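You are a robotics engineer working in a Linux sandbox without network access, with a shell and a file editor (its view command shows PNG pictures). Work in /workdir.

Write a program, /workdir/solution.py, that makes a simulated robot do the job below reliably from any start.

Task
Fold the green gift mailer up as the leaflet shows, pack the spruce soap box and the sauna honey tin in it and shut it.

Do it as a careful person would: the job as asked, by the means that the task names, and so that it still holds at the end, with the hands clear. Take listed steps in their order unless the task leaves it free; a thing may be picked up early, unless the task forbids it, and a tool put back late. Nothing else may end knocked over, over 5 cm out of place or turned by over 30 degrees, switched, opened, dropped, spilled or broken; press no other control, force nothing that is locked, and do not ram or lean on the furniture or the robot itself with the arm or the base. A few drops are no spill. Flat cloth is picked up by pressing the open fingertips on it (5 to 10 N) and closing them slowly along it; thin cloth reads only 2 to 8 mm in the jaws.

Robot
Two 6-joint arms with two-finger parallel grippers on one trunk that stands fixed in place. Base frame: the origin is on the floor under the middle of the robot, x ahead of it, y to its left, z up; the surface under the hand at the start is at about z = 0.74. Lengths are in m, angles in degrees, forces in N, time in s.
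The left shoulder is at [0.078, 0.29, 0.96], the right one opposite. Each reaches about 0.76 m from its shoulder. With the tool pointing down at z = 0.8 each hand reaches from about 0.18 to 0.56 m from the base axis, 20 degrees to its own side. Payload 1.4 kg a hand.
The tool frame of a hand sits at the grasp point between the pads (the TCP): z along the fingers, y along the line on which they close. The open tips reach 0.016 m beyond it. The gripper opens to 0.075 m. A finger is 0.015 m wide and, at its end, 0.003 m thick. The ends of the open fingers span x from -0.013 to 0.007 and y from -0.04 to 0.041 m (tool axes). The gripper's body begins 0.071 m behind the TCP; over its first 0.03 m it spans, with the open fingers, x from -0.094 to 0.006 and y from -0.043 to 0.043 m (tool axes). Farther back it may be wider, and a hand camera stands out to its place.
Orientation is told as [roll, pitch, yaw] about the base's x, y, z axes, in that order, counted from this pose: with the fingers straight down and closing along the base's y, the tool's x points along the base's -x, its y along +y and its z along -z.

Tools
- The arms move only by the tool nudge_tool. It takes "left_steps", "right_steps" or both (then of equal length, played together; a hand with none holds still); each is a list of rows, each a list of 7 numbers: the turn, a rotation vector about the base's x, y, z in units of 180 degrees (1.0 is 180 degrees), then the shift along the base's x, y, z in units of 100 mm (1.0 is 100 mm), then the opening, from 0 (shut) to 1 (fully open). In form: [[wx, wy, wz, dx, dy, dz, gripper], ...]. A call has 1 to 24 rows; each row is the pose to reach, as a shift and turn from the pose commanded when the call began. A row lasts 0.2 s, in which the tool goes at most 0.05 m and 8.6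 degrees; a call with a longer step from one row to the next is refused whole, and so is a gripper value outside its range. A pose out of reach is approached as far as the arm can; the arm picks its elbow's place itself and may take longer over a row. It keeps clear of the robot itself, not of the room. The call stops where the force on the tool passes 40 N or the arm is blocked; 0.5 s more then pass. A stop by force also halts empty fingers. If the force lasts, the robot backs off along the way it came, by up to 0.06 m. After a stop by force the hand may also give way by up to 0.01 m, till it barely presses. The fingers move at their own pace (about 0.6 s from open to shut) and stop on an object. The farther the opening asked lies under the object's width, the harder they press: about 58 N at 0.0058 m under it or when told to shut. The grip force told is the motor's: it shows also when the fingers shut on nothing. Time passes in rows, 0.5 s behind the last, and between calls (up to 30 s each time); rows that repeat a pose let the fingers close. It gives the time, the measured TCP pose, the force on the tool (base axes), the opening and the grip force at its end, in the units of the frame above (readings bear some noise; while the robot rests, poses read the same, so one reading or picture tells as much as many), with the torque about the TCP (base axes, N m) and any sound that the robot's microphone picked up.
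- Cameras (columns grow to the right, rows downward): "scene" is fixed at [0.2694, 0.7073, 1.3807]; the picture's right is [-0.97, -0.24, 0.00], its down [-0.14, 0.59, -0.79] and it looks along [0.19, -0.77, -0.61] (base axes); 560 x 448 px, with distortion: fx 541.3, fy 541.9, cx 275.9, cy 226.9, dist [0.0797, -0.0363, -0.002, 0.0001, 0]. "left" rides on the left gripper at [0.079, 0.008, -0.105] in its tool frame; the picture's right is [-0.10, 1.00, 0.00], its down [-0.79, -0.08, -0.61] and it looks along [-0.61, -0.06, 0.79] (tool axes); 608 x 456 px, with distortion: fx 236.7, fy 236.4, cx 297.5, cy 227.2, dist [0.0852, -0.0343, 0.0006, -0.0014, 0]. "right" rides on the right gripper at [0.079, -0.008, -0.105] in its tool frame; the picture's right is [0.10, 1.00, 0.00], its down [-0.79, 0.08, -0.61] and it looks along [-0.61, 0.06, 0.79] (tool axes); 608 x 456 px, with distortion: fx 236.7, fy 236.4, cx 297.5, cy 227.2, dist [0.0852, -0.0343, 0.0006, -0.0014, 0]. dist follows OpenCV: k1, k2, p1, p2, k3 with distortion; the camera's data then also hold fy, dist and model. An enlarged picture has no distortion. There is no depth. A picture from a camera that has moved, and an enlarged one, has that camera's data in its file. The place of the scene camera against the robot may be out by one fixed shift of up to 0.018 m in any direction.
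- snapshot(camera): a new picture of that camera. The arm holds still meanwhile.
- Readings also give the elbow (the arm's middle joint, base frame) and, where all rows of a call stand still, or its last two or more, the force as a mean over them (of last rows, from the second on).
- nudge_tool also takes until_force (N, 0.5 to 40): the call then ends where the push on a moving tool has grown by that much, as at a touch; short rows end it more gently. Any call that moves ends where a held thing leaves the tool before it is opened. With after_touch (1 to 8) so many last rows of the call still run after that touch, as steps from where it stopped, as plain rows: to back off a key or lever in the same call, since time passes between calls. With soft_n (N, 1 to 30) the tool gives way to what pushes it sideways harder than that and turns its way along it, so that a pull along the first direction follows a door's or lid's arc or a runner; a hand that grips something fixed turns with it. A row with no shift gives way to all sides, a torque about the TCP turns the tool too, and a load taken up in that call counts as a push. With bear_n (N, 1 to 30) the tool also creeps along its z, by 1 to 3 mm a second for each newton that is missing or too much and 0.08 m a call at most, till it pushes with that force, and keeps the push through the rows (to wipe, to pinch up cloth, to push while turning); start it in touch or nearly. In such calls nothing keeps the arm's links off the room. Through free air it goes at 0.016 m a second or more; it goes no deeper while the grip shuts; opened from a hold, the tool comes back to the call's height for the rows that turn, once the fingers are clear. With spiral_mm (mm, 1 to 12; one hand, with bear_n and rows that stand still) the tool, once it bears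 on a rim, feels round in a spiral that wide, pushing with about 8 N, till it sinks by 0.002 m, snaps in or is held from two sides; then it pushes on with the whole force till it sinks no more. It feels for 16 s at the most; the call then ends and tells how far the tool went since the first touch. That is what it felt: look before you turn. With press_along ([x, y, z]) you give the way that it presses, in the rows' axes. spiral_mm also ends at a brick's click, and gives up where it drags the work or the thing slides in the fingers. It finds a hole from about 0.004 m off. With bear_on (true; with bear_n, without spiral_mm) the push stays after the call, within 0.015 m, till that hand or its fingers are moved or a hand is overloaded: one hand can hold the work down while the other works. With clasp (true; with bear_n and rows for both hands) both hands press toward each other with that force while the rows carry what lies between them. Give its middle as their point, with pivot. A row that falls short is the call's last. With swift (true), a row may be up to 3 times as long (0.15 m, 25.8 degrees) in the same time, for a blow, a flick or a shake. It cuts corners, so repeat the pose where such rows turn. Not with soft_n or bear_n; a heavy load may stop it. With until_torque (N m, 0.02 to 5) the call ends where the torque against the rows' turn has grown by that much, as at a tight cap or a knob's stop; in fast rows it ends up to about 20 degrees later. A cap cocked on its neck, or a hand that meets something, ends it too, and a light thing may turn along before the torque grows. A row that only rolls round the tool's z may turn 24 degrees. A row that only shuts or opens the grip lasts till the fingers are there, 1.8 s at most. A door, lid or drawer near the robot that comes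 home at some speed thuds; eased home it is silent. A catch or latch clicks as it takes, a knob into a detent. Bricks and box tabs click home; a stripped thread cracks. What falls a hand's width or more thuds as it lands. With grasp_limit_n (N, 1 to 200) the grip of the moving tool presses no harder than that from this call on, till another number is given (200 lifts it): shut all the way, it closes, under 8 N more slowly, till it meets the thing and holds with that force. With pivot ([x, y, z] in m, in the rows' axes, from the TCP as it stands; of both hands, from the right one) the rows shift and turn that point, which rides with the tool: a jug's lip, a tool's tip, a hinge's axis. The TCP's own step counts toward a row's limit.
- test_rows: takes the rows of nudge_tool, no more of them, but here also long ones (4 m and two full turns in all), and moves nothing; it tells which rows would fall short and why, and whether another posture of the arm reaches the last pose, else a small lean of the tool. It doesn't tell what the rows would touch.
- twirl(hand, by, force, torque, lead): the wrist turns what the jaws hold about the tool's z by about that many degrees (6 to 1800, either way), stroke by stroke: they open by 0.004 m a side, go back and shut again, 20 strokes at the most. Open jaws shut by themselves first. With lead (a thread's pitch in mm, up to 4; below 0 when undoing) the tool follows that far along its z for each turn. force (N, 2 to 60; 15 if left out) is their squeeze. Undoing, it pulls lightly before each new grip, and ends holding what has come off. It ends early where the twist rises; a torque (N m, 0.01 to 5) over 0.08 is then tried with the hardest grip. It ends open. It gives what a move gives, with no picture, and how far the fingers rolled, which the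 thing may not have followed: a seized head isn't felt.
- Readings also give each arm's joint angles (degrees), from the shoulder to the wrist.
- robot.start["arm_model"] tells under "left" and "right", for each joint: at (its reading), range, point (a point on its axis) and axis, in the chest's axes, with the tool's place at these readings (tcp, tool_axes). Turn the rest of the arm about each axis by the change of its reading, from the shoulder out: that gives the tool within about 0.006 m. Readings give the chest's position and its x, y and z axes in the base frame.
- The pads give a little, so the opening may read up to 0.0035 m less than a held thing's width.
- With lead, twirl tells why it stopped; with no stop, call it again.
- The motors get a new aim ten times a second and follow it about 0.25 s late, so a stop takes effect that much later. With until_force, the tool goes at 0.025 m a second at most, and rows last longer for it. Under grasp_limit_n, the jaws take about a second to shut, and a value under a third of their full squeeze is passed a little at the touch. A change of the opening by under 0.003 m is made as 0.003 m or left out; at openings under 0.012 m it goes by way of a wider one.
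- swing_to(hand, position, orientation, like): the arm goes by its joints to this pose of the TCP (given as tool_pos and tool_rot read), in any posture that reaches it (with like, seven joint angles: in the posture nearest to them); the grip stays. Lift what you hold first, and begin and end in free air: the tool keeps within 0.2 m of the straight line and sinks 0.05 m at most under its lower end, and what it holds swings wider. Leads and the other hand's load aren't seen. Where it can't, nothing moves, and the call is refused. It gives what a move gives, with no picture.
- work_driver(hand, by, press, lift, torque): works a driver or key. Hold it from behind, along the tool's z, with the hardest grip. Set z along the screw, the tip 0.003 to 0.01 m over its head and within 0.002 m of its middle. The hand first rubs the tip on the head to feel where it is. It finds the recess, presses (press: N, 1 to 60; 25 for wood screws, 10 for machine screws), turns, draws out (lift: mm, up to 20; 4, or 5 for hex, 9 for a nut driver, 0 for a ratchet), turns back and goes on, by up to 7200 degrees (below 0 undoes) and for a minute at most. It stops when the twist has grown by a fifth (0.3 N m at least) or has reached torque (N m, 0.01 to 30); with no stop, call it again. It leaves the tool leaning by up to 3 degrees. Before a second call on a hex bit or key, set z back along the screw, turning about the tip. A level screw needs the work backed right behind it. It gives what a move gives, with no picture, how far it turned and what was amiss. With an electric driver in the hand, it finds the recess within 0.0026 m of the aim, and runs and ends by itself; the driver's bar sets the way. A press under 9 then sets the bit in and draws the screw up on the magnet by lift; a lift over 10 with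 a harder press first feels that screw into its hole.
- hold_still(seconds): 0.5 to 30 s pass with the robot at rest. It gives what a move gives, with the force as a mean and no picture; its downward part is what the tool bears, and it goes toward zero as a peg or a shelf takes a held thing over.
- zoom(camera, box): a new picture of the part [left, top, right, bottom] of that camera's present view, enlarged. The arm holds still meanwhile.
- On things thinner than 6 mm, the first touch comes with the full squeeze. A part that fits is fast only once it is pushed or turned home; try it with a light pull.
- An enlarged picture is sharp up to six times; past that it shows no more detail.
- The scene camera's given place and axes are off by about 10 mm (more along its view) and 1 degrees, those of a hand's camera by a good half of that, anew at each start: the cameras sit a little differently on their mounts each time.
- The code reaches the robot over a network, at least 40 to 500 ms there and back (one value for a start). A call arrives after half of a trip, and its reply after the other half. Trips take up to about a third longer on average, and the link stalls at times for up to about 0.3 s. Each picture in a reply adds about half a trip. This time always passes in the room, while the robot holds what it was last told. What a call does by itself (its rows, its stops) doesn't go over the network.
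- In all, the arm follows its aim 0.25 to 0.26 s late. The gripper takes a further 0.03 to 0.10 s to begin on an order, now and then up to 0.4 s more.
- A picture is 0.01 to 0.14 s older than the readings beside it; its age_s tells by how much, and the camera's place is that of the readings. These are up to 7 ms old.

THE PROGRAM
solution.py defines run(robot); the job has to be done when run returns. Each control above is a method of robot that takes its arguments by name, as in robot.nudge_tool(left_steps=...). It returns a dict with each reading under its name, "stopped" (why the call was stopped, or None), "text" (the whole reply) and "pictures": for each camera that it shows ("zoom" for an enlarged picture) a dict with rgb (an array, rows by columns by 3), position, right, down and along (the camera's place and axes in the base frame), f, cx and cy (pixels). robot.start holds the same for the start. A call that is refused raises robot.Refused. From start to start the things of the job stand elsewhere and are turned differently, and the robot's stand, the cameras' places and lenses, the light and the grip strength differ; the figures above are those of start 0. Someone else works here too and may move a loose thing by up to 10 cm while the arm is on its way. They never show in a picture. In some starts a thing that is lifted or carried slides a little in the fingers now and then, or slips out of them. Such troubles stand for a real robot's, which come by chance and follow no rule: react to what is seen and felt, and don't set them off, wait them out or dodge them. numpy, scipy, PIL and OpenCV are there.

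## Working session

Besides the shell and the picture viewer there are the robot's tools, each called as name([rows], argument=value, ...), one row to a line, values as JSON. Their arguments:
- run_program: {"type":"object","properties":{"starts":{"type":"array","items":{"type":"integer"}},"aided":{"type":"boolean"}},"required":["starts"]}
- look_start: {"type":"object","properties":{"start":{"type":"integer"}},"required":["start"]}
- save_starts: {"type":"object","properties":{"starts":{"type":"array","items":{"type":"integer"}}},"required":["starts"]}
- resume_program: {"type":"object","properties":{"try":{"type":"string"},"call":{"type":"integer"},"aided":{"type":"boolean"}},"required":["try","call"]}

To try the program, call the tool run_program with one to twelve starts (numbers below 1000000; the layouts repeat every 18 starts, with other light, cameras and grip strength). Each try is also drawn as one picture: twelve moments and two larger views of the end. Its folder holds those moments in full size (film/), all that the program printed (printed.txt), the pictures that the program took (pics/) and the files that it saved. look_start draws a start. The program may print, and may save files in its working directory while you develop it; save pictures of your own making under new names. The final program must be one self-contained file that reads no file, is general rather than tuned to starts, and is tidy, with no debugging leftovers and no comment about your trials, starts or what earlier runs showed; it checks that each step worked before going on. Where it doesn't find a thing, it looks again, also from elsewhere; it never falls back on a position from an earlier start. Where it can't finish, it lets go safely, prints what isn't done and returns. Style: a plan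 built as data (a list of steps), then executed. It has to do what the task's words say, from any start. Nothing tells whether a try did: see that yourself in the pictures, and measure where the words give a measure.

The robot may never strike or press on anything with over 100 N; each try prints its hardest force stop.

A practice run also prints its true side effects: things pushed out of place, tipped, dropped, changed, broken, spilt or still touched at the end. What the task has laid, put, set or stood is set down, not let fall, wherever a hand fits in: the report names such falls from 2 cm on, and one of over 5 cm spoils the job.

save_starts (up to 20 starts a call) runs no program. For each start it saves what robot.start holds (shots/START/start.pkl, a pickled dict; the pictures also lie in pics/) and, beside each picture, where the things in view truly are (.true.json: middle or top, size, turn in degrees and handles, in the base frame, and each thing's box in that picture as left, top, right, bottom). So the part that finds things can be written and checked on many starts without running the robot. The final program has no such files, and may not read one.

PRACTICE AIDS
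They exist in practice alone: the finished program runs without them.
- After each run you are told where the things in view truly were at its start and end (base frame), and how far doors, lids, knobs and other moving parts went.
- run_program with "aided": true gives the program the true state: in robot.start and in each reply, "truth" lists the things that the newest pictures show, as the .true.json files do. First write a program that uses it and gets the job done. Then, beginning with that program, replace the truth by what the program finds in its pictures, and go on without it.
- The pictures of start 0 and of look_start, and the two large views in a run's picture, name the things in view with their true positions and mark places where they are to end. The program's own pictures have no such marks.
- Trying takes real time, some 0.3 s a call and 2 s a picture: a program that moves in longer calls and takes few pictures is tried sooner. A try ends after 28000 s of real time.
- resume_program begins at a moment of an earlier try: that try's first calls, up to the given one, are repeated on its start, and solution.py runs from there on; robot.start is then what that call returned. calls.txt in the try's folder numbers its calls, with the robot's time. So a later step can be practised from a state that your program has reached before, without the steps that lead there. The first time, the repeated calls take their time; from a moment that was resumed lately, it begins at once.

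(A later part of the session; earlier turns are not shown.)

```bash
cd /workdir/dev; cat src/c_see.py src/d_track.py src/e_things.py
```

```text
# ---------------------------------------------------------------- seeing
def sample(image, pixels):
    """Values of an image at pixel positions of any shape; nan outside."""
    flat = np.asarray(pixels, np.float32).reshape(-1, 2)
    rows = np.pad(flat, ((0, -len(flat) % 512 + 512), (0, 0))).reshape(-1, 512, 2)
    values = cv2.remap(image, rows, None, cv2.INTER_LINEAR, borderValue=(np.nan,) * 4)
    return values.reshape(-1, *image.shape[2:])[:len(flat)].reshape(np.shape(pixels)[:-1] + image.shape[2:])


class View:
    """One picture, with its lens and the camera's place as it was told."""

    def __init__(self, picture):
        self.rgb = np.asarray(picture['rgb'], np.float32)
        self.size = self.rgb.shape[:2]
        self.focal = vec(picture['f'], picture.get('fy') or picture['f'])
        self.centre = vec(picture['cx'], picture['cy'])
        self.dist = np.zeros(5) if picture.get('dist') is None else np.array(picture['dist'], float)
        axes = np.column_stack([picture['right'], picture['down'], picture['along']])
        self.camera = Frame(Rotation.from_matrix(axes).as_matrix(), 1000 * np.array(picture['position']))
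        r, g, b = cv2.split(cv2.GaussianBlur(self.rgb, (0, 0), 0.7))
        self.bright = np.maximum(np.maximum(r, g), b)
        self.green = g - r
        self.greenness = np.minimum(g - r, 3 * (g - b)) / (g + r + 25)
        vote = np.where(self.greenness > 0.13, 1, np.where(self.bright > 70, -1, 0)).astype(np.float32)
        self.vote = cv2.resize(vote, None, fx=0.25, fy=0.25, interpolation=cv2.INTER_AREA)

    def project(self, points):
        """Pixels of points that are given in the camera's axes."""
        z = np.maximum(points[..., 2], 5.0)
        x, y = np.clip(points[..., 0] / z, -4, 4), np.clip(points[..., 1] / z, -4, 4)
        k1, k2, p1, p2, k3 = self.dist
        r2 = np.minimum(x * x + y * y, 2.6)
        scale = 1 + r2 * (k1 + r2 * (k2 + r2 * k3))
        bent = np.stack([x * scale + 2 * p1 * x * y + p2 * (r2 + 2 * x * x),
                         y * scale + 2 * p2 * x * y + p1 * (r2 + 2 * y * y)], -1)
        return bent * self.focal + self.centre

    def cover(self, seen, shape):
        """How much green, less what is not green, lies within outlines whose axes are seen from the camera."""
        pixels = np.round(4 * self.project(seen(np.vstack(shape))) - 6).astype(np.int32)
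        mask = np.zeros(self.vote.shape, np.uint8)
        for polygon in np.split(pixels, np.cumsum([len(outline) for outline in shape[:-1]])):
            cv2.fillPoly(mask, [polygon], 1, shift=4)
        return float(np.sum(self.vote * mask))


def rim_samples(spacing=5.0):
    """Points along every panel's outline, with the outline's direction and the panel's number."""
    points, ways, owners = [], [], []
    for number, (_, _, _, outline) in enumerate(PANELS.values()):
        corners = np.column_stack([outline, np.zeros(len(outline))])
        for a, b in zip(corners, np.roll(corners, -1, 0)):
            count = int(np.linalg.norm(b - a) / spacing)
            points += [a + (b - a) * (k + 0.5) / count for k in range(count)]
            ways += [unit(b - a)] * count
            owners += [number] * count
    return np.array(points), np.array(ways), np.array(owners)


RIM, RIM_WAY, RIM_PANEL = rim_samples()


def placed(points, owners, angles):
    frames = folded(angles).values()
    R, t = np.array([f.R for f in frames]), np.array([f.t for f in frames])
    return np.einsum('nij,nj->ni', R[owners], points) + t[owners]


def silhouette(view, seen, angles):
    """Mask of the mailer, whose axes are seen (a frame) from the camera."""
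    mask = np.zeros(view.size, np.uint8)
    for face in (0, CARD):
        pixels = np.round(16 * view.project(seen(placed(RIM + face * UP, RIM_PANEL, angles)))).astype(np.int32)
        for number in range(len(PANELS)):
            cv2.fillPoly(mask, [pixels[RIM_PANEL == number]], 1, shift=4)
    return mask


def match_rim(view, seen, angles, reach):
    """Finds, across the mailer's expected silhouette and within a reach in pixels, where green ends.
    Gives points of the flat blank, their panels, the pixels found, the normals there, and how
    many points of the silhouette were not hidden."""
    mask = silhouette(view, seen, angles).astype(np.float32)
    faces = [seen(placed(RIM + face * UP, RIM_PANEL, angles)) for face in (0, CARD)]
    low, high = view.project(faces[0]), view.project(faces[1])
    way = view.project(seen(placed(RIM + RIM_WAY, RIM_PANEL, angles))) - low
    normal = way[:, ::-1] * (1, -1) / (np.linalg.norm(way, axis=1, keepdims=True) + 1e-9)
    index, normal = np.tile(np.arange(len(RIM)), 2), np.vstack([normal, -normal])
    upper = np.sum((high - low)[index] * normal, 1) > 0
    pixel = np.where(upper[:, None], high[index], low[index])
    free = sample(mask, pixel[:, None] + normal[:, None] * vec(2.5, 5)[:, None]).max(1) < 0.3
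    keep = free & (faces[0][index, 2] > 30)
    index, normal, upper, pixel = index[keep], normal[keep], upper[keep], pixel[keep]

    offsets = np.arange(-reach - 3, reach + 3.1, 0.5)
    lines = pixel[:, None] + normal[:, None] * offsets[:, None]
    green, greenness, bright = (sample(image, lines) for image in (view.green, view.greenness, view.bright))
    drop = green[:, 4:-8] - green[:, 8:-4]
    edge = (greenness[:, :-12] > 0.13) & (greenness[:, 12:] < 0.05) & (bright[:, 12:] > 70) & (drop > 8)
    score = np.where(edge, drop * (1 - 0.5 * (offsets[6:-6] / reach) ** 2), 0)
    best, rows = np.clip(score.argmax(1), 1, score.shape[1] - 2), np.arange(len(index))
    before, peak, after = (drop[rows, best + k] for k in (-1, 0, 1))
    found = (score.max(1) > 0) & np.isfinite(before + after)
    shift = offsets[6:-6][best] + 0.25 * np.clip((after - before) / np.maximum(2 * peak - before - after, 1e-3), -2, 2)
    points = RIM[index] + CARD * upper[:, None] * UP
    middle = len(offsets) // 2
    in_view = np.minimum(bright[:, middle + 6], np.where(greenness[:, middle - 6] > 0.13, 255, bright[:, middle - 6]))
    return (points[found], RIM_PANEL[index][found], (pixel + normal * shift[:, None])[found], normal[found],
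            np.sum(in_view > 70))


def finger_apex(view, expected, inward):
    """The pixel where a dark finger ends, near an expected one, or None."""
    x, y = np.round(expected).astype(int) - (45, 45)
    patch = cv2.resize(view.rgb[y:y + 105, x:x + 90].max(2), None, fx=4, fy=4, interpolation=cv2.INTER_CUBIC)
    dark, around, apex = np.percentile(patch[-60:], 10), patch[:120], None
    for share in (10, 30):
        level = min((dark + np.percentile(around, share)) / 2, dark + 70)
        labels = cv2.connectedComponents((patch < level).astype(np.uint8))[1]
        below = np.bincount(labels[-8:].ravel())[1:]
        if level < dark + 12 or not below.any():
            return None
        rows, columns = np.nonzero(labels == below.argmax() + 1)
        height = 0.3 * inward * columns - rows
        top = height > height.max() - 4
        apex = vec(columns[top].mean(), rows[top].mean())
        if apex[1] < 24 or not 24 < apex[0] < 336:
            return None
        around = patch[int(apex[1]) - 20:int(apex[1]) - 8, int(apex[0]) - 20:int(apex[0]) + 20]
    return (apex + 0.5) / 4 - 0.5 + (x, y)


def mount_error(view, mount, opening):
    """How the camera truly sits against its told mount (shift and roll), from the two fingertips; or None."""
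    tips = np.array([(6.3, side * (opening / 2 + 0.7), 15.3) for side in (-1, 1)])
    found = [finger_apex(view, view.project(mount.inv(tip)), -np.sign(tip[1])) for tip in tips]
    if any(pixel is None for pixel in found):
        return None
    error = least_squares(lambda x: (view.project(remounted(mount, x).inv(tips)) - found).ravel(), np.zeros(4)).x
    return error if np.abs(error[:3]).max() < 20 and abs(error[3]) < 2.5 else None


def remounted(mount, error):
    return Frame(mount.R @ turn(UP, error[3]), mount.t + error[:3])


# ---------------------------------------------------------------- knowing where the hands and the mailer are
ARM_DOUBT = vec(1, 1.8, 1.8, 2.5, 2, 4, 0.5, 0.5, 0.8, 0.8, 1.5)     # joint zeros, tool tilt, tool shift
LOOK_DOUBT = vec(1.6, 1.6, 1.3, 0.35, 0.35, 0.3)                     # what these leave unexplained
ARM_PART = {LEFT: slice(0, 11), RIGHT: slice(11, 22)}
MAILER_PART = slice(22, 25)
TIP = vec(0, 0, 16)


def sag(hand, q):
    tool, points, axes = arm_at(hand, q)
    masses = ((0.8, tool((-30, 0, -100)), 6), (0.5, points[4], 4), (1.0, points[2:4].mean(0), 3),
              (1.2, points[1:3].mean(0), 2))
    return SAG * sum(-9.81e-3 * m * np.cross(axes, c - points)[:, 2] * (np.arange(6) < n) for m, c, n in masses)


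def nudged(tool, by):
    """A tool frame shifted, and turned about its tip."""
    R = turn(by[3:]) @ tool.R
    return Frame(R, tool(TIP) + by[:3] - R @ TIP)


def true_tool(hand, q, errors, rest):
    """Where the tool is at the joint angles q (with their sag), given the arm's errors."""
    return nudged(arm_at(hand, q + errors[:6])[0] @ Frame(turn(vec(*errors[6:8], 0)), errors[8:]), rest)


class Tracker(Arms):
    """Arms that learn their own errors, the mailer's place and its creases from the hands' pictures."""

    def __init__(self, robot):
        super().__init__(robot)
        self.state = np.zeros(25)
        self.doubt = np.diag(np.r_[ARM_DOUBT, ARM_DOUBT, 0, 0, 0] ** 2)
        self.rest = {h: np.zeros(6) for h in NAME}
        self.mount = {h: self.read(h).inv @ View(robot.start['pictures'][NAME[h]]).camera for h in NAME}
        self.mount_errors = {h: [] for h in NAME}
        self.angles, self.view, self.share = dict.fromkeys(PANELS, 0.0), None, 0.0

    def as_true(self, hand, tool):
        q = joints(hand, tool)
        if q is None:
            return tool
        return true_tool(hand, q + sag(hand, q), self.state[ARM_PART[hand]], self.rest[hand])

    def as_read(self, hand, tool):
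        errors = self.state[ARM_PART[hand]]
        q = joints(hand, nudged(tool, -self.rest[hand]) @ Frame(turn(vec(*errors[6:8], 0)), errors[8:]).inv)
        return tool if q is None else arm_at(hand, q - errors[:6] - sag(hand, q))[0]

    def picture(self, hand):
        """A new view from a hand, with the joint angles at which it was taken."""
        view = View(self.robot.snapshot(camera=NAME[hand])['pictures'][NAME[hand]])
        view.hand = hand
        view.q = joints(hand, view.camera @ self.mount[hand].inv)
        if view.q is None:
            raise Trouble(f'the {NAME[hand]} arm is stretched too far to tell where it looks')
        view.q = view.q + sag(hand, view.q)
        if self.width(hand) > 55:
            error = mount_error(view, self.mount[hand], self.width(hand))
            self.mount_errors[hand] += [] if error is None else [error]
        return view

    def eye(self, view, state=None, rest=None):
        """Where the camera of a view truly was."""
        hand, errors = view.hand, self.mount_errors[view.hand]
        mount = remounted(self.mount[hand], np.median(errors, 0)) if errors else self.mount[hand]
        state, rest = self.state if state is None else state, self.rest[hand] if rest is None else rest
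        return true_tool(hand, view.q, state[ARM_PART[hand]], rest) @ mount

    def fit(self, view, place, angles, loose, moved):
        """Fits the mailer's rim in a view, beginning at a place and crease angles. loose tells how unsure
        the angles are and moved how unsure the place is. Gives the share of the rim that fits, and the result."""
        prior = np.r_[self.state[:22], place, np.zeros(6), [angles.get(name, 0.0) for name in loose]]
        doubt = np.diag(np.r_[np.zeros(22), moved, moved, moved / 2, LOOK_DOUBT, list(loose.values())] ** 2)
        doubt[:25, :25] += self.doubt
        root = np.linalg.inv(np.linalg.cholesky(doubt))

        def unpack(x):
            return self.eye(view, x, x[25:31]).inv @ on_table(*x[MAILER_PART]), {**angles, **dict(zip(loose, x[31:]))}

        used = np.r_[ARM_PART[view.hand], 22:len(prior)]
        x, information = prior.copy(), root.T @ root
        for reach in (28, 20, 14, 9, 6, 4, 3):
            seen, now = unpack(x)
            points, owners, pixels, normals, tried = match_rim(view, seen, now, reach)
            if len(points) < 25:
                return 0.0, None
            shape = placed(points, owners, now)

            def misses(seen, shape):
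                return np.sum((view.project(seen(shape)) - pixels) * normals, 1)

            base, slopes = misses(seen, shape), np.zeros((len(points), len(x)))
            for k in used:
                other, bent = unpack(x + 0.05 * (np.arange(len(x)) == k))
                slopes[:, k] = (misses(other, placed(points, owners, bent) if k > 30 else shape) - base) / 0.05
            change = np.zeros(len(x))
            for _ in range(6):
                weights = 1 / (1 + ((base + slopes @ change) / (reach / 4)) ** 2) / max(1.5, reach / 2) ** 2
                information = root.T @ root + slopes.T @ (slopes * weights[:, None])
                change = np.linalg.solve(information, root.T @ root @ (prior - x) - slopes.T @ (weights * base))
            x += change
        share = np.sum(np.abs(base + slopes @ change) < 1.5) / max(tried, 40)
        return share, (x, np.linalg.inv(information), unpack(x)[1])

    def accept(self, view, result):
        x, doubt, self.angles = result
        self.state, self.doubt, self.rest[view.hand] = x[:25], doubt[:25, :25], x[25:31]
        self.work = on_table(*x[MAILER_PART])

    def search(self, view, seeds, angles):
        """The place at which the mailer covers the green of a view best."""
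        eye, shape = self.eye(view).inv, outlines(angles)

        def climb(place, steps):
            best = view.cover(eye @ on_table(*place), shape)
            for step in steps:
                for _ in range(6):
                    tries = [place + way * step * vec(1, 1, 0.4) for way in np.vstack([np.eye(3), -np.eye(3)])]
                    scores = [view.cover(eye @ on_table(*p), shape) for p in tries]
                    if max(scores) <= best:
                        break
                    best, place = max(scores), tries[int(np.argmax(scores))]
            return best, tuple(place)

        rough = sorted((climb(np.asarray(seed, float), (40, 20)) for seed in seeds), reverse=True)
        return np.array(max(climb(np.array(place), (10, 5, 2.5)) for _, place in rough[:3])[1])

    def look(self, hand, loose=None, moved=3.0, guesses=()):
        """Takes a picture and brings the mailer's place up to date, and the angles of the loose creases (each
        with how unsure it is), beginning at the guess that suits the picture best. Tells whether it was found."""
        self.view = view = self.picture(hand)
        place, loose = self.state[MAILER_PART], loose or {}
        angles = max(({**self.angles, **guess} for guess in [*guesses, {}]),
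                     key=lambda angles: view.cover(self.eye(view).inv @ self.work, outlines(angles)))
        share, result = self.fit(view, place, angles, loose, moved) if moved < 50 else (0.0, None)
        if share < 0.7:
            turns = range(-30, 31, 30) if moved < 150 else range(-180, 180, 30)
            seeds = [place + (dx, dy, a) for dx, dy in ((0, 0), (70, 0), (-70, 0), (0, 70), (0, -70)) for a in turns]
            again = self.fit(view, self.search(view, seeds, angles), angles, loose, 25.0)
            share, result = again if again[0] > max(share + 0.1, 0.65) else (share, result)
        elif np.abs((result[0][MAILER_PART] - place) * (1, 1, 2)).max() > 3 * max(moved, 2):
            again = self.fit(view, result[0][MAILER_PART], angles, loose, 25.0)
            share, result = again if again[0] > share - 0.03 else (share, result)
        self.share = share
        if share > 0.5:
            self.accept(view, result)
        return share > 0.5

    def shift_work(self, frame):
        """Takes note that the hands are moving the mailer to a place."""
        self.work, self.state[MAILER_PART] = frame, (*frame.t[:2], frame.yaw)
        self.doubt[MAILER_PART, MAILER_PART] += np.diag([10.0, 10, 5]) ** 2


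# ---------------------------------------------------------------- the things to pack, and their tray
def tints(view):
    """How blue and how yellow each pixel is beside the table; the mailer counts as neither."""
    r, g, b = cv2.split(np.log(cv2.GaussianBlur(view.rgb, (0, 0), 0.8) + 6))
    blue, yellow = b - g, g - r - 0.9 * (b - g)
    wood = (view.bright > 110) & (r - g > 0.15)
    mailer = cv2.morphologyEx((view.greenness > 0.1).astype(np.uint8), cv2.MORPH_OPEN, np.ones((5, 5))) > 0
    return [np.where(mailer, -0.3, tint - (np.median(tint[wood]) if wood.sum() > 5000 else usual)).astype(np.float32)
            for tint, usual in ((blue, -0.25), (yellow, -0.05))]


class Thing:
    """A flat thing, round if it has no length, that is told by its outline in one of the tints."""

    def __init__(self, name, length, width, height, tint, span, contrast):
        self.name, self.width, self.height, self.round = name, width, height, length is None
        self.tint, self.span, self.contrast = tint, span, contrast
        if self.round:
            self.outward = np.array([heading(a) for a in range(0, 360, 15)])
            self.rim = self.outward * width / 2
        else:
            self.outward = np.repeat([U, V, -U, -V], 6, 0)
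            along = np.cross(UP, self.outward) * np.tile(np.linspace(-0.8, 0.8, 6), 4)[:, None]
            self.rim = (self.outward + along) * vec(length, width, 0) / 2

    def shade(self, view):
        return np.clip(tints(view)[self.tint], *self.span)

    def spot(self, views, near=None):
        """Roughly where its top lies in (view, camera) pairs, or None."""
        cell, margin, top = 3.0, 50, TABLE + 3 + self.height
        x0, x1, y0, y1 = (180, 700, -400, 480) if near is None else np.repeat(near[:2], 2) + (-120, 120, -120, 120)
        x, y = np.mgrid[x0 - margin * cell:x1 + margin * cell:cell, y0 - margin * cell:y1 + margin * cell:cell]
        total, count = np.zeros(x.shape), np.zeros(x.shape)
        for view, eye in views:
            points = eye.inv(np.dstack([x, y, np.full(x.shape, top)]))
            lit = np.where((view.bright > 50) | (view.greenness > 0.1), self.shade(view), np.nan)
            values = sample(lit, view.project(points))
            weight = np.isfinite(values) * (points[..., 2] > 50) * (300 / np.linalg.norm(points, axis=2)) ** 2
            total, count = total + np.nan_to_num(values) * weight, count + weight
        total, count = (cv2.GaussianBlur(a, (0, 0), 0.8) for a in (total, count))
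        plan = np.where(count > 0.05, total / np.maximum(count, 0.05), np.nan).astype(np.float32)

        def shifted(by):
            i, j = np.round(by[:2] / cell).astype(int) + margin
            return plan[i:i + len(x) - 2 * margin, j:j + x.shape[1] - 2 * margin]

        best, place = self.contrast, None
        for yaw in range(0, 1 if self.round else 180, 6):
            R = turn(UP, yaw)
            steps = np.nan_to_num([shifted(R @ (p - 6 * n)) - shifted(R @ (p + 10 * n))
                                   for p, n in zip(self.rim, self.outward)])
            score = np.sort(steps, 0)[3:12].mean(0)
            i, j = np.add(np.unravel_index(score.argmax(), score.shape), margin)
            if score.max() > best:
                best, place = score.max(), on_table(x[i, j], y[i, j], yaw, top)
        return place

    def fit(self, view, eye, place):
        """Fits its outline in one view, beginning at a place of its top. Gives that place, or None."""
        shade, first, top = self.shade(view), vec(*place.t[:2], place.yaw), place.t[2]
        x = first.copy()
        for reach in (14, 8, 4):
            seen = eye.inv @ on_table(*x, top)
            facing = np.sum(seen(self.rim) * (self.outward @ seen.R.T), 1) < 0
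            rim = self.rim - np.outer(facing, UP) * self.height * (1 if self.round else 0.5)
            pixels = view.project(seen(rim))
            way = view.project(seen(rim + np.cross(UP, self.outward))) - pixels
            normals = way[:, ::-1] * (-1, 1) / np.linalg.norm(way, axis=1, keepdims=True)
            offsets = np.arange(-reach - 2, reach + 2.1, 0.5)
            lines = sample(shade, pixels[:, None] + normals[:, None] * offsets[:, None])
            drop = np.nan_to_num(lines[:, :-8] + lines[:, 2:-6] - lines[:, 6:-2] - lines[:, 8:]) / 2
            found = drop.max(1) > self.contrast
            edges = pixels + normals * offsets[4:-4][drop.argmax(1)][:, None]

            def misses(x):
                off = np.sum((view.project((eye.inv @ on_table(*x, top))(rim)) - edges) * normals, 1)
                return np.r_[np.where(facing, off / 3, off)[found], (x - first) / (30, 30, 20)]

            x = least_squares(misses, x, loss='soft_l1').x
        return on_table(*x, top) if np.sum(np.abs(misses(x)[:-3]) < 2.5) > len(rim) / 2 else None


SOAP = Thing('spruce soap box', 80, 50, 19, 0, (-0.15, 0.25), 0.06)
TIN = Thing('sauna honey tin', None, 54, 18, 1, (0.1, 0.6), 0.08)
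TRAY = Thing('tray', 220, 130, 6, 1, (0.0, 0.16), 0.03)
```

```bash
cd /workdir/dev; cat src/f_hands.py src/h_plan.py x0.py dry.py
```

```text
# ---------------------------------------------------------------- moves that the steps share
class Hands(Tracker):
    """Looking before touching, holding the mailer, and letting it go."""

    def __init__(self, robot):
        super().__init__(robot)
        self.holding = dict.fromkeys(NAME)
        self.bench = None

    def check(self, fine, trouble):
        if not fine:
            raise Trouble(trouble)

    def must(self, hand, *poses, **options):
        self.check(self.go(hand, *poses, **options), f'the {NAME[hand]} arm did not get through its move')

    def park(self, hand):
        """Takes a hand aside, to where it sees the whole mailer."""
        self.release(hand)
        self.travel(hand, Pose((-20, 180 * hand, 135), leaning(hand, 125, (OUTWARD, 20)), 70), 125)

    def inspect(self, hand, loose=None, guesses=(), moved=3.0):
        """Looks at the mailer from aside, if need be with the other hand."""
        for hand in (hand, -hand):
            self.park(hand)
            if self.look(hand, loose, moved, guesses):
                return
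        raise Trouble('the mailer is not to be seen')

    def approach(self, hand, pose, height, loose=None):
        """Travels to a pose and looks from there, and again if the mailer was not where it was thought to be."""
        self.release(hand)
        for _ in range(3):
            self.check(self.travel(hand, pose, height), f'the {NAME[hand]} hand does not get to the mailer')
            before = self.tip(hand)
            if not self.look(hand, loose):
                self.inspect(hand, loose, moved=20)
            elif np.linalg.norm(self.tip(hand) - before) < 15:
                return
        raise Trouble('the mailer does not keep its place')

    def withdraw(self, hand, distance=80):
        pose = self.here(hand) if hand in self.adrift else self.pose[hand].but(push=None)
        self.go(hand, pose, pose.but(-distance * pose.R[:, 2]))

    def release(self, hand):
        if self.holding[hand] == 'front wall':
            pose = self.pose[hand].but(push=None)
            self.go(hand, pose, pose.but(opening=20), pose.but(opening=40))
        if self.holding[hand]:
            self.withdraw(hand, 90)
        self.holding[hand] = None

    def pin(self, hand, what, point, R, opening, force, loose=None):
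        """Presses the fingertips on a point of the mailer, and stays."""
        lowest = min(R[2] @ (x, side * (opening / 2 + 3), 0) for x in (-8, 7) for side in (-1, 1))
        pose, push = Pose(point - lowest * UP, R, opening), 0.6 * force
        self.approach(hand, pose.but(-28 * R[:, 2]), point[2] + 75, loose)
        self.must(hand, pose, pose.but(push=-push * UP), step=8)
        for _ in range(3):
            lack = force - self.force(hand)[2]
            if abs(lack) > 4:
                push += 0.6 * lack
                self.must(hand, pose.but(push=-push * UP))
        self.holding[hand] = what
        self.check(self.force(hand)[2] > force / 2 and abs(self.tip(hand)[2] - pose.point[2]) < 14,
                   f'the {what} is not held down')

    def off_bench(self):
        """How far the mailer lies from its working place, as a share of what is allowed."""
        off = self.bench.inv @ self.work
        return max(np.linalg.norm(off.t) / 12, abs(off.yaw) / 4)

    def hold_front(self, hand):
        """Takes the front wall with one hand, draws the mailer to its working place and bears down on it."""
        if self.holding[hand] == 'front wall' and hand not in self.adrift:
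            return
        if self.holding[-hand] or hand * self.tool(-hand).t[1] > -140:
            self.park(-hand)
        walled = self.angles[NAME[hand] + ' outer'] > 60
        pose = Pose((-55, hand * 32, 35) if walled else (-55, hand * 38, 30), leaning(hand, OUTWARD, (OUTWARD, 42)), 42)
        self.approach(hand, pose.but(-60 * pose.R[:, 2]), 95, {'back': 4})
        self.must(hand, pose)
        self.must(hand, *[pose.but(opening=opening) for opening in (25, 10, 0, 0)], grasp_limit_n=200)
        self.holding[hand] = 'front wall'
        self.check(0.8 < self.width(hand) < 9, 'the front wall is not in the jaws')
        self.angles['front'] = 90
        pose = pose.but(UP * (self.tip(hand)[2] - pose.point[2]), opening=0)
        if self.off_bench() > 1.2:
            self.shift_work(self.bench)
            self.must(hand, pose, step=15)
        self.must(hand, pose.but(push=-12 * UP))

    def let_go(self):
        """Frees both hands from whatever they touch."""
        for hand in sorted(NAME, key=lambda hand: bool(self.holding[hand])):
            if hand in self.pose and not self.holding[hand] and self.tip(hand)[2] < 215:
                pose = self.here(hand)
                self.go(hand, pose.but(opening=min(75, max(30, self.width(hand) + 8))), grasp_limit_n=200)
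                self.withdraw(hand, np.clip(130 - self.tip(hand)[2], 40, 90))
            self.release(hand)


# ---------------------------------------------------------------- the plan
PLAN = [
    ('find the mailer and the tray', Job.survey),
    ('slide the blank to where both hands reach it', Job.slide_blank),
    ('raise the front wall', Job.raise_front),
    ('fold the back wall up', Job.fold_back),
    ('fold the front wall up', Job.fold_front),
    ('turn the right back ear in', Job.fold_ear, RIGHT, 'back'),
    ('turn the right front ear in', Job.fold_ear, RIGHT, 'front'),
    ('turn the left back ear in', Job.fold_ear, LEFT, 'back'),
    ('turn the left front ear in', Job.fold_ear, LEFT, 'front'),
    ('set the back wall square', Job.square_back),
    ('roll the left side over its ears', Job.roll_side, LEFT),
    ('roll the right side over its ears', Job.roll_side, RIGHT),
    ('pack the spruce soap box', Job.pack, SOAP, 6, -33, 12),
    ('pack the sauna honey tin', Job.pack, TIN, -2, 34, 2),
    ('fold the right wing of the lid', Job.fold_wing, RIGHT),
    ('fold the left wing of the lid', Job.fold_wing, LEFT),
    ('fold the tuck flap', Job.bend_tuck),
    ('shut the lid', Job.shut),
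]
TRIES = 3


def attempt(job, what, step, *arguments):
    """Does one step of the plan, again after a trouble; tells whether it worked."""
    for _ in range(TRIES):
        try:
            step(job, *arguments)
            return True
        except (Trouble, job.robot.Refused) as trouble:
            print(f'Trouble in the step "{what}": {trouble}.')
            job.let_go()
    return False


def run(robot):
    job = Job(robot)
    for number, step in enumerate(PLAN):
        if not attempt(job, *step):
            print('Not done: ' + '; '.join(what for what, *_ in PLAN[number:]) + '.')
            return
    print('The mailer is folded, packed and shut.')


import builtins,pickle,sys
from PIL import Image
np.set_printoptions(precision=1,suppress=True,linewidth=200)
def print(*a):
    with open('log.txt','a') as f: builtins.print(*a,file=f)
TN={'front wall':'front','back wall':'back','lid':'lid','tuck flap':'tuck'}
for _s in ('left','right'):
    for _a,_b in (('front ear','front ear'),('back ear','back ear'),('outer wall','outer'),('wall top','top'),('inner wall','inner'),('lid wing','wing')): TN[f'{_s} {_a}']=f'{_s} {_b}'
def ab(k): return k[0].upper() if ' ' not in k else ''.join(w[0] for w in k.split())
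def thing(r,n): return next((t for t in r.get('truth',[]) if t['name']==n),None)
def ff(a): return ','.join(f'{round(x):d}' for x in a)
class X(Job):
    def truth(s): return getattr(s,'tr',s.reading)
    def true_angles(s): return {TN[t['name'][18:]]:t['now'] for t in s.truth().get('truth',[]) if 'now' in t and t['name'][18:] in TN}
    def st(s):
        old=s.__dict__.setdefault('old',{}); o=''
        for k,v in sorted(s.true_angles().items()):
            if abs(v-old.get(k,0))>1.9: old[k]=v; o+=f' {ab(k)}={v:.0f}'
        for n,k in (('green gift mailer','M'),('spruce soap box','SOAP'),('sauna honey tin','TIN'),('small order tray','TRAY')):
            m=thing(s.truth(),n)
            if m:
                v=np.r_[np.array(m['centre'])*1000-(0,0,741),(m['yaw']+90*(k=='M')+180)%360-180,m['tilt']]
                if np.abs(v-old.get(k,0)).max()>(2.5 if k=='M' else 6): old[k]=v; o+=f' {k}({ff(v)})'
        return o
    def who(s):
        f=sys._getframe(2); n=[]
        while f and f.f_code.co_name not in('attempt','run'):
            if f.f_code.co_name not in('move','go','must','carry','look'): n.append(f.f_code.co_name)
            f=f.f_back
        return '<'.join(n[:2])
    def play(s,rows,options):
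        ok=super().play(rows,options); s.tr=s.reading
        if s.reading.get('heard'): print('   SOUND',s.reading['heard'])
        if not ok: print('   !',str(s.reading['stopped'])[:130],[str(v)[:130] for k,v in s.reading.items() if 'reach' in k])
        return ok
    def move(s,paths,**k):
        ok=super().move(paths,**k)
        print(s.robot.n,s.who(),*[f"{NAME[h][0]} {ff(s.tip(h))} e{ff(s.tip(h)-s.pose[h].point)} F{ff(s.force(h))} g{s.width(h):.0f}/{s.grip(h):.1f}" for h in paths],'|'+s.st())
        return ok
    def picture(s,hand):
        r=s.robot; s.tr=r.snapshot(camera=NAME[hand]); p=s.tr['pictures'][NAME[hand]]
        pickle.dump((hand,p,s.reading,s.tr.get('truth'),{k:getattr(s,k) for k in('state','doubt','rest','mount','mount_errors','angles')}),open(f'look{r.n:03d}.pkl','wb')); s.nl=r.n
        class R: snapshot=staticmethod(lambda camera:s.tr)
        s.robot=R
        try: return super().picture(hand)
        finally: s.robot=r
    def look(s,hand,loose=None,*a,**k):
        t=s.tool(hand)(TIP); ok=super().look(hand,loose,*a,**k); o=s.st()
        if s.truth().get('truth') and s.who()[:6] not in('survey','pack'): s.scene()
        T=s.true_angles(); print(f'{s.nl}  look {NAME[hand][0]} {s.share:.2f} d{ff(s.tool(hand)(TIP)-t)} W{ff(s.state[22:])}',*[f"{ab(n)}={s.angles[n]:.0f}/{T.get(n,np.nan):.0f}" for n in loose or {}],'|'+o+s.st())
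        return ok
    def look_for(s,th,*a,**k):
        p=super().look_for(th,*a,**k); t=thing(s.truth(),th.name)
        print(f'{s.nl}  find',th.name[:6],p and ff([*p.t[:2],p.yaw]),t and ff([*np.array(t['centre'][:2])*1000,t['yaw']]),'|'+s.st()); return p
    def scene(s):
        s.tr=s.robot.snapshot(camera='scene'); s.sc=s.tr['pictures']['scene']; Image.fromarray(s.sc['rgb']).save(f's{s.robot.n:03d}.jpg'); return s.sc
    def shot(s,name,at=(0,0,30),size=450):
        c=s.sc if hasattr(s,'sc') else s.scene(); d=s.work(at)/1000-c['position']; z=d@c['along']; u=c['cx']+c['f']*(d@c['right'])/z; v=c['cy']+c['f']*(d@c['down'])/z
        w=min(280,c['f']*size/2000/z); h=w*0.8; u=np.clip(u,w,560-w); v=np.clip(v,h,448-h)
        s.tr=s.robot.zoom(camera='scene',box=[int(u-w),int(v-h),int(u+w),int(v+h)]); Image.fromarray(s.tr['pictures']['zoom']['rgb']).save(name+'.png')
    def let_go(s):
        s.shot(f't{s.robot.n:03d}'); super().let_go(); s.shot(f't{s.robot.n:03d}')
    def ckpt(s,k):
        d={k:v for k,v in s.__dict__.items() if k not in('robot','tr','sc','view')}|{'reading':{k:v for k,v in s.reading.items() if k!='pictures'},'seen_at':{t.name:p for t,p in s.seen_at.items()}}
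        pickle.dump(d,open(f'ck_{k}.pkl','wb'))
        print(f'== ckpt {k} call {s.robot.n} t={s.reading["clock"]} {PLAN[k][0]} |',*[f'{ab(k)}={v:.0f}' for k,v in sorted(s.old.items()) if k in PANELS],ff(s.old.get('M',())))
class Count:
    def __init__(s,r,n=0): s.r=r; s.n=n; s.start=r.start; s.Refused=r.Refused
    def __getattr__(s,k):
        def f(**a): s.n+=1; return getattr(s.r,k)(**a)
        return f
class _P(pickle.Pickler):
    def reducer_override(s,o):
        if type(o).__name__ in('Frame','Pose','View'): return dict,([('__c',type(o).__name__),*o.__dict__.items()],)
        return NotImplemented
pickle.dump=lambda o,f:_P(f).dump(o)
def revive(o):
    if isinstance(o,dict):
        d={k:revive(v) for k,v in o.items() if k!='__c'}
        if '__c' not in o: return d
        x=object.__new__(globals()[o['__c']]); x.__dict__=d; return x
    return type(o)(map(revive,o)) if isinstance(o,(list,tuple)) else o
LAST=99; CK=None
def run(robot):
    if CK:
        import base64; b=object.__new__(X); b.__dict__=revive(pickle.loads(base64.b64decode(CK[2]))); b.robot=Count(robot,CK[1]); b.seen_at={t:b.seen_at.get(t.name) for t in(SOAP,TIN)}
    else: b=X(Count(robot))
    for k in range(int(CK[0])+1 if CK else 0,min(len(PLAN),LAST+1)):
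        if not attempt(b,*PLAN[k]): print('FAILED',k,PLAN[k][0]); return
        if k==0: print('bench',ff([*b.bench.t[:2],b.bench.yaw]),'tray',b.tray and ff([*b.tray.t[:2],b.tray.yaw]))
        b.ckpt(k)
    b.shot('end'); print('DONE')
"""dry run: python3 dry.py x y yaw [extra] -> joint/platform/guard clearances per step; import for region scans"""
import sys,glob,os
os.chdir('/workdir/dev'); exec(open('chk.py').read()); S={}; exec(''.join(open(f).read() for f in sorted(glob.glob('src/?_*.py'))),S)
_ld=S['loaded']; S['loaded']=lambda h,t,at,F:(FJ.append(joint_room(h,_ld(h,t,at,F))),t)[1]; FJ=[]
class D(S['Job']):
    def __init__(s,robot):
        S['Arms'].__init__(s,robot); s.state=np.zeros(25); s.doubt=np.eye(25); s.state[22:]=robot.m; s.bench=s.work=S['on_table'](*robot.m); s.angles=dict.fromkeys(PANELS,0.); s.holding=dict.fromkeys(NAME); s.tray=None; s.seen_at={}
    as_true=as_read=lambda s,h,t:t
    def check(s,*a): pass
    def look(s,hand,loose=None,moved=3,guesses=()):
        if guesses and s.stage==3: s.angles['back']=86
        if guesses and s.stage==4: s.angles['front']=84
        return True
    def look_for(s,*a,**k): return None
    def edge_angle(s,*a,**k): return 85
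    def locate(s,th): return S['on_table'](400,200,0,762)
    def packed(s,th,hands=(1,)): super().packed(th,(1,)); return True
class Fake:
    Refused=KeyError
    def __init__(s,x,y,yaw,card=False):
        s.T={1:Frame(attitude(110,(110,8)),(340,60,916)),-1:Frame(attitude(-125,(-125,8)),(370,-330,916))}; s.g={1:75,-1:75}; s.t=0; s.m=(x,y,yaw); s.start=s.rd(); s.seen={}; s.card=card
    def rd(s):
        r={'text':'','stopped':None,'clock':s.t}
        for h,n in NAME.items():
            r[n+'_tool_pos']=s.T[h].t/1000; r[n+'_tool_rot']=Rotation.from_matrix(s.T[h].R@np.diag([-1.,1,-1])).as_euler('xyz',degrees=True)
            r[n+'_grip_width']=s.g[h]/1000; r[n+'_grip_force']=99
            f=sys._getframe()
            while f and f.f_code.co_name!='pin': f=f.f_back
            r[n+'_ft_force']=np.array([0,0,f.f_locals['force'] if f else 9.])
        return r
    def nudge_tool(s,**kw):
        T0=dict(s.T); os=[]; f=sys._getframe(); fr=[]
        while f:
            if f.f_code.co_filename=='<string>' and f.f_code.co_name not in('play','move','go','must','travel','carry'): fr.append(f'{f.f_code.co_name}:{f.f_lineno}')
            f=f.f_back
        A=s.job; M=Frame(A.work.R,A.work.t)
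        for i in range(len(kw.get('left_steps') or kw.get('right_steps'))):
            for h,n in NAME.items():
                if n+'_steps' in kw: r=np.array(kw[n+'_steps'][i]); s.T[h]=Frame(turn(r[:3],180)@T0[h].R,T0[h].t+100*r[3:6]); s.g[h]=75*r[6]
            o=check(M,(M.inv@s.T[1],s.g[1]),(M.inv@s.T[-1],s.g[-1]),A.angles if s.card else None,tuple(PANELS)); s.t+=.2
            if FJ: o['jload']=min(FJ); FJ.clear()
            os.append(o)
        s.t+=.7; key=(A.stage,'<'.join(fr[:3])); s.seen[key]=worst(os+[s.seen.get(key,{})])
        return s.rd()
def dry(m,card=False):
    R=Fake(*m,card); R.job=b=D(R)
    for k,(w,f,*a) in enumerate(S['PLAN']):
        if k>1: b.stage=k; f(b,*a)
    return R
if __name__=='__main__':
    R=dry(list(map(float,sys.argv[1:4])),len(sys.argv)>5); lim=float(sys.argv[4]) if len(sys.argv)>4 else 0
    for k,o in R.seen.items():
        b=' '.join(f'{n}={v:.0f}' for n,v in o.items() if v<NEED[n[0]]+lim)
        if b: print(*k,b)
    print('time',round(R.t))
```

```bash
cd /workdir/dev; cat src/g_job.py | head -240
```

```text
# ---------------------------------------------------------------- the steps
BEST_BENCH = vec(372, -140, -15)        # x, y and turn at which both arms reach all of the mailer best
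ROOM = np.vstack([RIM[::3], [(u, 246, 0) for u in (-42, -27, -12)]])     # the blank, and the fingers beside it
SURVEYS = [{LEFT: (370, 230, 110), RIGHT: (340, -200, -110)}, {LEFT: (340, 60, 110), RIGHT: (370, -330, -125)},
           {LEFT: (420, 200, 170), RIGHT: (330, -120, -170)}]


def gap_to(tray, place):
    """How far the blank at a place, and the fingers beside it, keep from the tray."""
    beyond = np.abs((tray.inv @ on_table(*place))(ROOM)[:, :2]) - (110, 65)
    return (np.linalg.norm(np.maximum(beyond, 0), axis=1) + np.minimum(beyond.max(1), 0)).min()


class Job(Hands):
    """One method for each step of the plan. Each can be begun again after a trouble."""

    def __init__(self, robot):
        super().__init__(robot)
        self.tray, self.seen_at = None, {}

    # ------------------------------------------------------------ the flat blank
    def survey(self):
        self.shift_work(on_table(*BEST_BENCH))
        views, found = [], set()
        for number, spots in enumerate([{}] + SURVEYS):
            if spots:
                self.move({hand: [Pose((x, y, TABLE + 160), attitude(camera, (camera, 8)), 72).moved(self.work.inv)]
                           for hand, (x, y, camera) in spots.items()})
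            for hand in (RIGHT, LEFT):
                if self.look(hand, moved=0.5 if found else 200):
                    found.add(hand)
                views.append((self.view, self.eye(self.view)))
            self.tray = TRAY.spot(views) if number > 1 else None
            if self.tray and len(found) == 2:
                break
        self.check(len(found) == 2, 'the mailer is not to be seen')
        self.seen_at = {thing: thing.spot(views) or self.tray for thing in (SOAP, TIN)}

        def cost(place):
            crowded = max(0, 16 - gap_to(self.tray, place)) if self.tray else 0
            return np.sum(((place - BEST_BENCH) / (20, 40, 8)) ** 2) + crowded

        shifts = np.mgrid[-20:21:10, -80:1:5, -6:16:3].reshape(3, -1).T
        self.bench = on_table(*min(BEST_BENCH + shifts, key=cost))

    def slide_blank(self):
        for _ in range(4):
            if self.off_bench() < 1:
                return
            self.park(LEFT)
            self.pin(RIGHT, 'blank', (12, -20, CARD), leaning(RIGHT, 100, (100, 15)), 68, 13)
            pose, start = self.pose[RIGHT], self.state[MAILER_PART].copy()
            goal, shares = vec(*self.bench.t[:2], self.bench.yaw), np.linspace(0, 1, 9)[1:]
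            ways = [[start + k * (goal - start) - bow * sin(180 * k) * V for k in shares] for bow in (0, 20, 40, 60)]
            way = max(ways, key=lambda way: min(8, *(gap_to(self.tray, p) for p in way))) if self.tray else ways[0]
            self.shift_work(self.bench)
            poses = [pose.moved(self.bench.inv @ on_table(*place)) for place in way]
            push = pose.push + 4 * unit(poses[-1].point - poses[-2].point)
            self.must(RIGHT, *[p.but(push=push) for p in poses], step=15, swing=4)
            self.release(RIGHT)
            self.approach(RIGHT, pose.but((0, -40, 90), push=None), 90, {'back': 3})
        self.check(self.off_bench() < 2, 'the blank does not follow the hand')

    # ------------------------------------------------------------ front and back walls
    def raise_front(self):
        """With the back wall pinned, tips the blank up by its front edge, takes that edge and lays the base down."""
        self.slide_blank()
        self.pin(RIGHT, 'back wall', (82, -25, CARD), leaning(RIGHT, 110, (80, 32)), 0, 25)
        hinge, R = vec(54, 56, 0), leaning(LEFT, OUTWARD, (FRONTWARD, 12))
        edge, push, depth = Pose(polar(hinge, -U, 0, 168), R, 40, -U), 8.0, 3.0
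        self.approach(LEFT, edge.but((-6, 0, 18)), 80)
        self.must(LEFT, edge.but((-6, 0, -1)), step=8)
        for _ in range(5):
            self.must(LEFT, edge.but(-depth * UP, push=push * U), step=8)
            if self.grip(LEFT) > 2.7 and self.force(LEFT)[2] > 2:
                break
            push += np.clip(6.6 - 2 * self.grip(LEFT), 0, 3)
            depth += np.clip((6 - self.force(LEFT)[2]) / 3, -1, 2)
        self.must(LEFT, *[edge.but(point=polar(hinge, -U, a, 168), push=polar((0, 0, 0), -U, a, 2 - push, -1.5))
                          for a in (1, 2, 4, 8, 16, 24, 32, 40, 46, 52)])
        self.check(self.grip(LEFT) > 1, 'the front edge slipped off the finger')
        self.must(LEFT, *[edge.but(point=polar(hinge, -U, *at)) for at in ((48, 160), (40, 163), (30, 168), (20, 178))],
                  edge.but((-8, 0, 30), opening=66))

        R = turn(-U, 8) @ R
        for angle, opening in ((25, 66), (40, 66), (55, 40), (72, 40)):
            pose = Pose(polar(hinge, -U, angle, 168) + 22 * R[:, 2], R, opening, -U)
            self.must(LEFT, pose.but(push=3 * U))
        self.must(LEFT, *[pose.but(opening=opening) for opening in (30, 20, 10, 0, 0)])
        self.check(self.width(LEFT) > 0.8, 'the front wall is not in the jaws')
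        self.park(RIGHT)
        self.must(LEFT, *[Pose(polar(hinge, -U, a, 108) + 36 * UP, attitude(OUTWARD, (FRONTWARD, lean), (OUTWARD, 8)))
                          for a, lean in ((50, 8), (25, 4), (10, 0), (0, 0))])
        pose = self.pose[LEFT]
        self.angles.update(front=90, back=30)
        self.look(RIGHT, {'front': 10, 'back': 15, 'lid': 5}, 10)
        self.must(LEFT, pose.but(opening=12), pose.but(opening=25))
        self.must(LEFT, pose.but((-12, 0, 10), opening=50), pose.but((-20, 0, 60), opening=50))
        self.angles['front'] = 44
        self.inspect(RIGHT, {'front': 10, 'back': 8}, moved=6)
        self.check(self.angles['front'] > 20 and self.angles['back'] > 12, 'the walls have not come up')

    def crease(self, hand, pose, hinge, way):
        """Presses a wall that leans over the base down on it, so that it springs back to upright."""
        force = 8.0
        for angle in (150, 156, 161, 166, 171, 174, 174, 174):
            push = force * (onward(way, angle) - UP) / 2 - 4 * way
            if not self.go(hand, pose.but(point=polar(hinge, way, angle, 52, 2), push=push), step=6):
                break
            if self.tip(hand)[2] < 15:
                break
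            force += np.clip(0.6 * (30 - self.force(hand)[2]), -3, 7)

    def fold_back(self):
        self.pin(LEFT, 'left flap', (-10, 179, CARD), leaning(LEFT, 88, (88, 35)), 60, 23, {'front': 8, 'back': 8})
        hinge = vec(54, -30, 1.5)

        def at(angle, radius, tilt=0, aside=1.0, deeper=0):
            R = attitude(-184, (-125, 28 * aside), (BACKWARD, tilt))
            return Pose(polar(hinge, U, angle, radius) + deeper * R[:, 2] - 20 * aside * V, R, corner=7)

        angle = self.angles['back']
        self.must(RIGHT, at(angle, 200).but((0, -60, 30)), at(angle, 236), at(angle, 238, deeper=26))
        self.look(RIGHT, {'back': 5, 'lid': 5})
        angle = self.angles['back']
        self.must(RIGHT, at(angle, 236, deeper=26), at(angle, 218, deeper=22), at(angle + 12, 218, deeper=22))
        self.must(RIGHT, at(60, 218, deeper=22), at(75, 195, 10), at(90, 195, 17), at(105, 180, 20),
                  at(120, 150, 15, 0.7), at(130, 100, 5, 0.3), at(135, 70, 0, 0.1), at(138, 50, 0, 0))
        self.crease(RIGHT, self.pose[RIGHT].but(corner=0), hinge, U)
        self.must(RIGHT, at(150, 52, 0, 0), at(135, 70, 0, 0.1), at(125, 110, 5, 0.3), at(115, 170, 15, 0.7),
                  at(100, 190, 20), at(85, 195, 20), at(75, 245, 10), at(75, 245, 10).but(-170 * V),
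                  Pose((40, -220, 170), leaning(RIGHT, 130, (OUTWARD, 20))))
        self.angles.update({'left back ear': -42, 'right back ear': -42})
        self.inspect(RIGHT, {'back': 8, 'lid': 3, 'front': 8}, [{'back': angle} for angle in range(40, 105, 8)])
        self.check(self.angles['back'] > 70, 'the back wall does not stay up')

    def fold_front(self):
        self.pin(RIGHT, 'right flap', (0, -186, CARD), leaning(RIGHT, OUTWARD, (OUTWARD, 35)), 68, 26, {'back': 5})
        hinge, R, angle = vec(-54, -28, 1.5), attitude(98, (150, 20)), self.angles['front']
        pose = Pose(np.maximum(polar(hinge, -U, angle, 60) - (18, 0, 15), (-200, -200, 4)), R)
        self.approach(LEFT, pose.but(25 * UP), 100, {'front': 5})
        self.must(LEFT, pose)
        self.must(LEFT, *[pose.but(point=polar(hinge, -U, a, 53, 2), push=3 * onward(-U, a) + 2 * (a > 85) * U)
                          for a in np.linspace(angle, 140, 8)])
        self.crease(LEFT, pose, hinge, -U)
        self.must(LEFT, *[pose.but(point=polar(hinge, -U, a, 50, 3)) for a in (160, 145, 130, 110, 90, 75)])
        self.withdraw(LEFT, 60)
        self.angles.update({'left front ear': -42, 'right front ear': -42})
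        self.inspect(LEFT, {'front': 10, 'back': 5}, [{'front': angle} for angle in range(45, 100, 10)])
        self.check(self.angles['front'] > 66, 'the front wall does not stay up')

    # ------------------------------------------------------------ ears
    def fold_ear(self, hand, wall):
        """Sweeps an ear round until it lies against its wall; it springs back to square."""
        self.hold_front(-hand)
        name, back = f'{NAME[hand]} {wall} ear', wall == 'back'
        mirror, height = vec(1 if back else -1, hand, 1), 20 if back else 24

        def at(angle, behind=3, radius=38):
            share, radius = np.interp(angle, (-50, 138), (0, 1)), radius - 5 * (60 < angle < 130)
            if back:
                R = leaning(hand, 200 + 38 * share, (FRONTWARD, 27 + 3 * share), (OUTWARD, 52 - 10 * share))
            else:
                R = leaning(hand, 90 - 10 * share, (OUTWARD, 42), (BACKWARD, np.interp(angle, (110, 160), (0, 14))))
            return Pose(mirror * (vec(56, 85, height) + radius * heading(angle + 90) + behind * heading(angle)), R)

        lead = ((-50, 118, 104), (-50, 105, 108), (-30, 90, 115), (-10, 72, 119), (20, 48, 122)) if back else (
            (-50, 100, 112), (-30, 84, 117), (0, 60, 123), (20, 44, 123))
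        lead = [at(angle).but(point=mirror * (u, v, height)) for angle, u, v in lead]
        if back:
            self.travel(hand, lead[0].but((0, 60 * hand, 45)), 110)
        self.approach(hand, lead[0].but(35 * UP), 0 if back else 110, {'back': 5, name: 10})
        self.must(hand, lead[0])
        self.must(hand, *lead[1:], *[at(a).but(push=-mirror * heading(a)) for a in (50, 75, 100, 120, 140, 152, 162)])
        self.must(hand, *([at(140, 6), at(110, 6), at(85, 6), at(65, 8)] if back else [at(135, 5, 36)]))
        self.withdraw(hand, 70)
        self.angles[name] = 84
        self.look(hand, {'back': 4})

    def square_back(self):
        """Draws the back wall upright by its left ear, so that the side wall can pass the ear."""
        self.hold_front(RIGHT)

        def at(angle, opening):
            ear = folded({'back': angle, 'left back ear': 87})['left back ear']
            return Pose(ear((82, 117, 1.5)), attitude(FRONTWARD, (FRONTWARD, angle - 54), (OUTWARD, 10)), opening)

        pose = at(self.angles['back'], 36)
        self.approach(LEFT, pose.but(-55 * pose.R[:, 2]), 100, {'back': 6})
        self.must(LEFT, at(self.angles['back'], 36))
        self.must(LEFT, *[at(self.angles['back'], opening) for opening in (20, 8, 0, 0)])
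        self.check(self.width(LEFT) > 0.8, 'the back ear is not in the jaws')
        self.must(LEFT, at(86, 0), at(92, 0), at(96, 0), at(96, 0))
        self.must(LEFT, at(93, 0), at(93, 15), at(93, 36))
        self.withdraw(LEFT, 60)
        self.angles['back'] = 90
        self.look(LEFT, {'back': 6})
        self.check(self.angles['back'] > 82, 'the back wall leans back')

    # ------------------------------------------------------------ side walls
    def lift_inner(self, hand):
        """Tips the inner wall up by its edge, so that it stays a little off the table."""
        side, way = NAME[hand], hand * V
        hinge, R = vec(-27, hand * 152, 1.5), leaning(hand, FRONTWARD, (FRONTWARD, 16), (OUTWARD, 12))
        self.approach(hand, Pose((-27, hand * 236, 30), R, 40, way), 100)
        for _ in range(3):
            first = max(0.0, self.angles[side + ' top'] + self.angles[side + ' outer'])
            if first > 12:
                return
            height = polar(hinge, way, first, 66.5)[2]
            below = R[:, 2] * (0, 1, 1) * (height + 1.5) / -R[2, 2]

            def at(angle, push=None):
                return Pose(polar(hinge, way, angle, 66.5) + below, R, 40, way, push, corner=7)

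            self.must(hand, at(first).but(10 * way + 15 * UP), at(first).but(8 * way))
            self.must(hand, at(first).but(6 * way - 1.5 * UP), at(first, -6 * way).but(-1.5 * UP), step=8)
            for angles in (first + vec(1, 2, 4, 8, 14), (first + 22, 40, 50, 62)):
                self.must(hand, *[at(a, 1.5 * cos(a) * UP - max(2.5, 6 * cos(a)) * way) for a in angles])
            self.must(hand, at(50), at(37), at(25), at(22).but(18 * way))
            self.angles[side + ' top'] = 18
            self.look(hand, {side + ' top': 15, side + ' outer': 2}, guesses=[{side + ' top': 0}])
        self.check(self.angles[side + ' top'] + self.angles[side + ' outer'] > 12, f'the {side} flap stays flat')

    def stand_outer(self, hand):
        """Slides the shut fingers in under the flap and pushes the outer wall upright."""
        side, way, hinge = NAME[hand], hand * V, vec(-15, hand * 88.2, 1.5)

        def at(angle, radius, lean=48, force=0, above=0):
            R = leaning(hand, FRONTWARD, (FRONTWARD, 20 - max(0, radius - 90) / 4), (OUTWARD, lean))
            return Pose(polar(hinge, way, angle, radius, 3 * min(1, angle / 10)) + above * UP, R,
                        push=force * cos(angle) * (0.4 * (angle > 0) * UP - way))

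        self.must(hand, at(0, 150, 30, above=30), at(0, 140, above=7), at(0, 100, above=4))
        self.must(hand, at(0, 75, above=1), at(0, 65, force=2), at(0, 63, force=3), step=8)
        self.must(hand, at(4, 63, force=3), at(9, 62, force=3), at(16, 60, force=3), at(26, 58, force=2))
        self.must(hand, *[at(a, 53, lean, 2) for a, lean in ((40, 45), (55, 40), (70, 35), (82, 32), (90, 30))])
        self.angles.update({side + ' outer': 90, side + ' top': 20, side + ' front ear': 90, side + ' back ear': 90})
```

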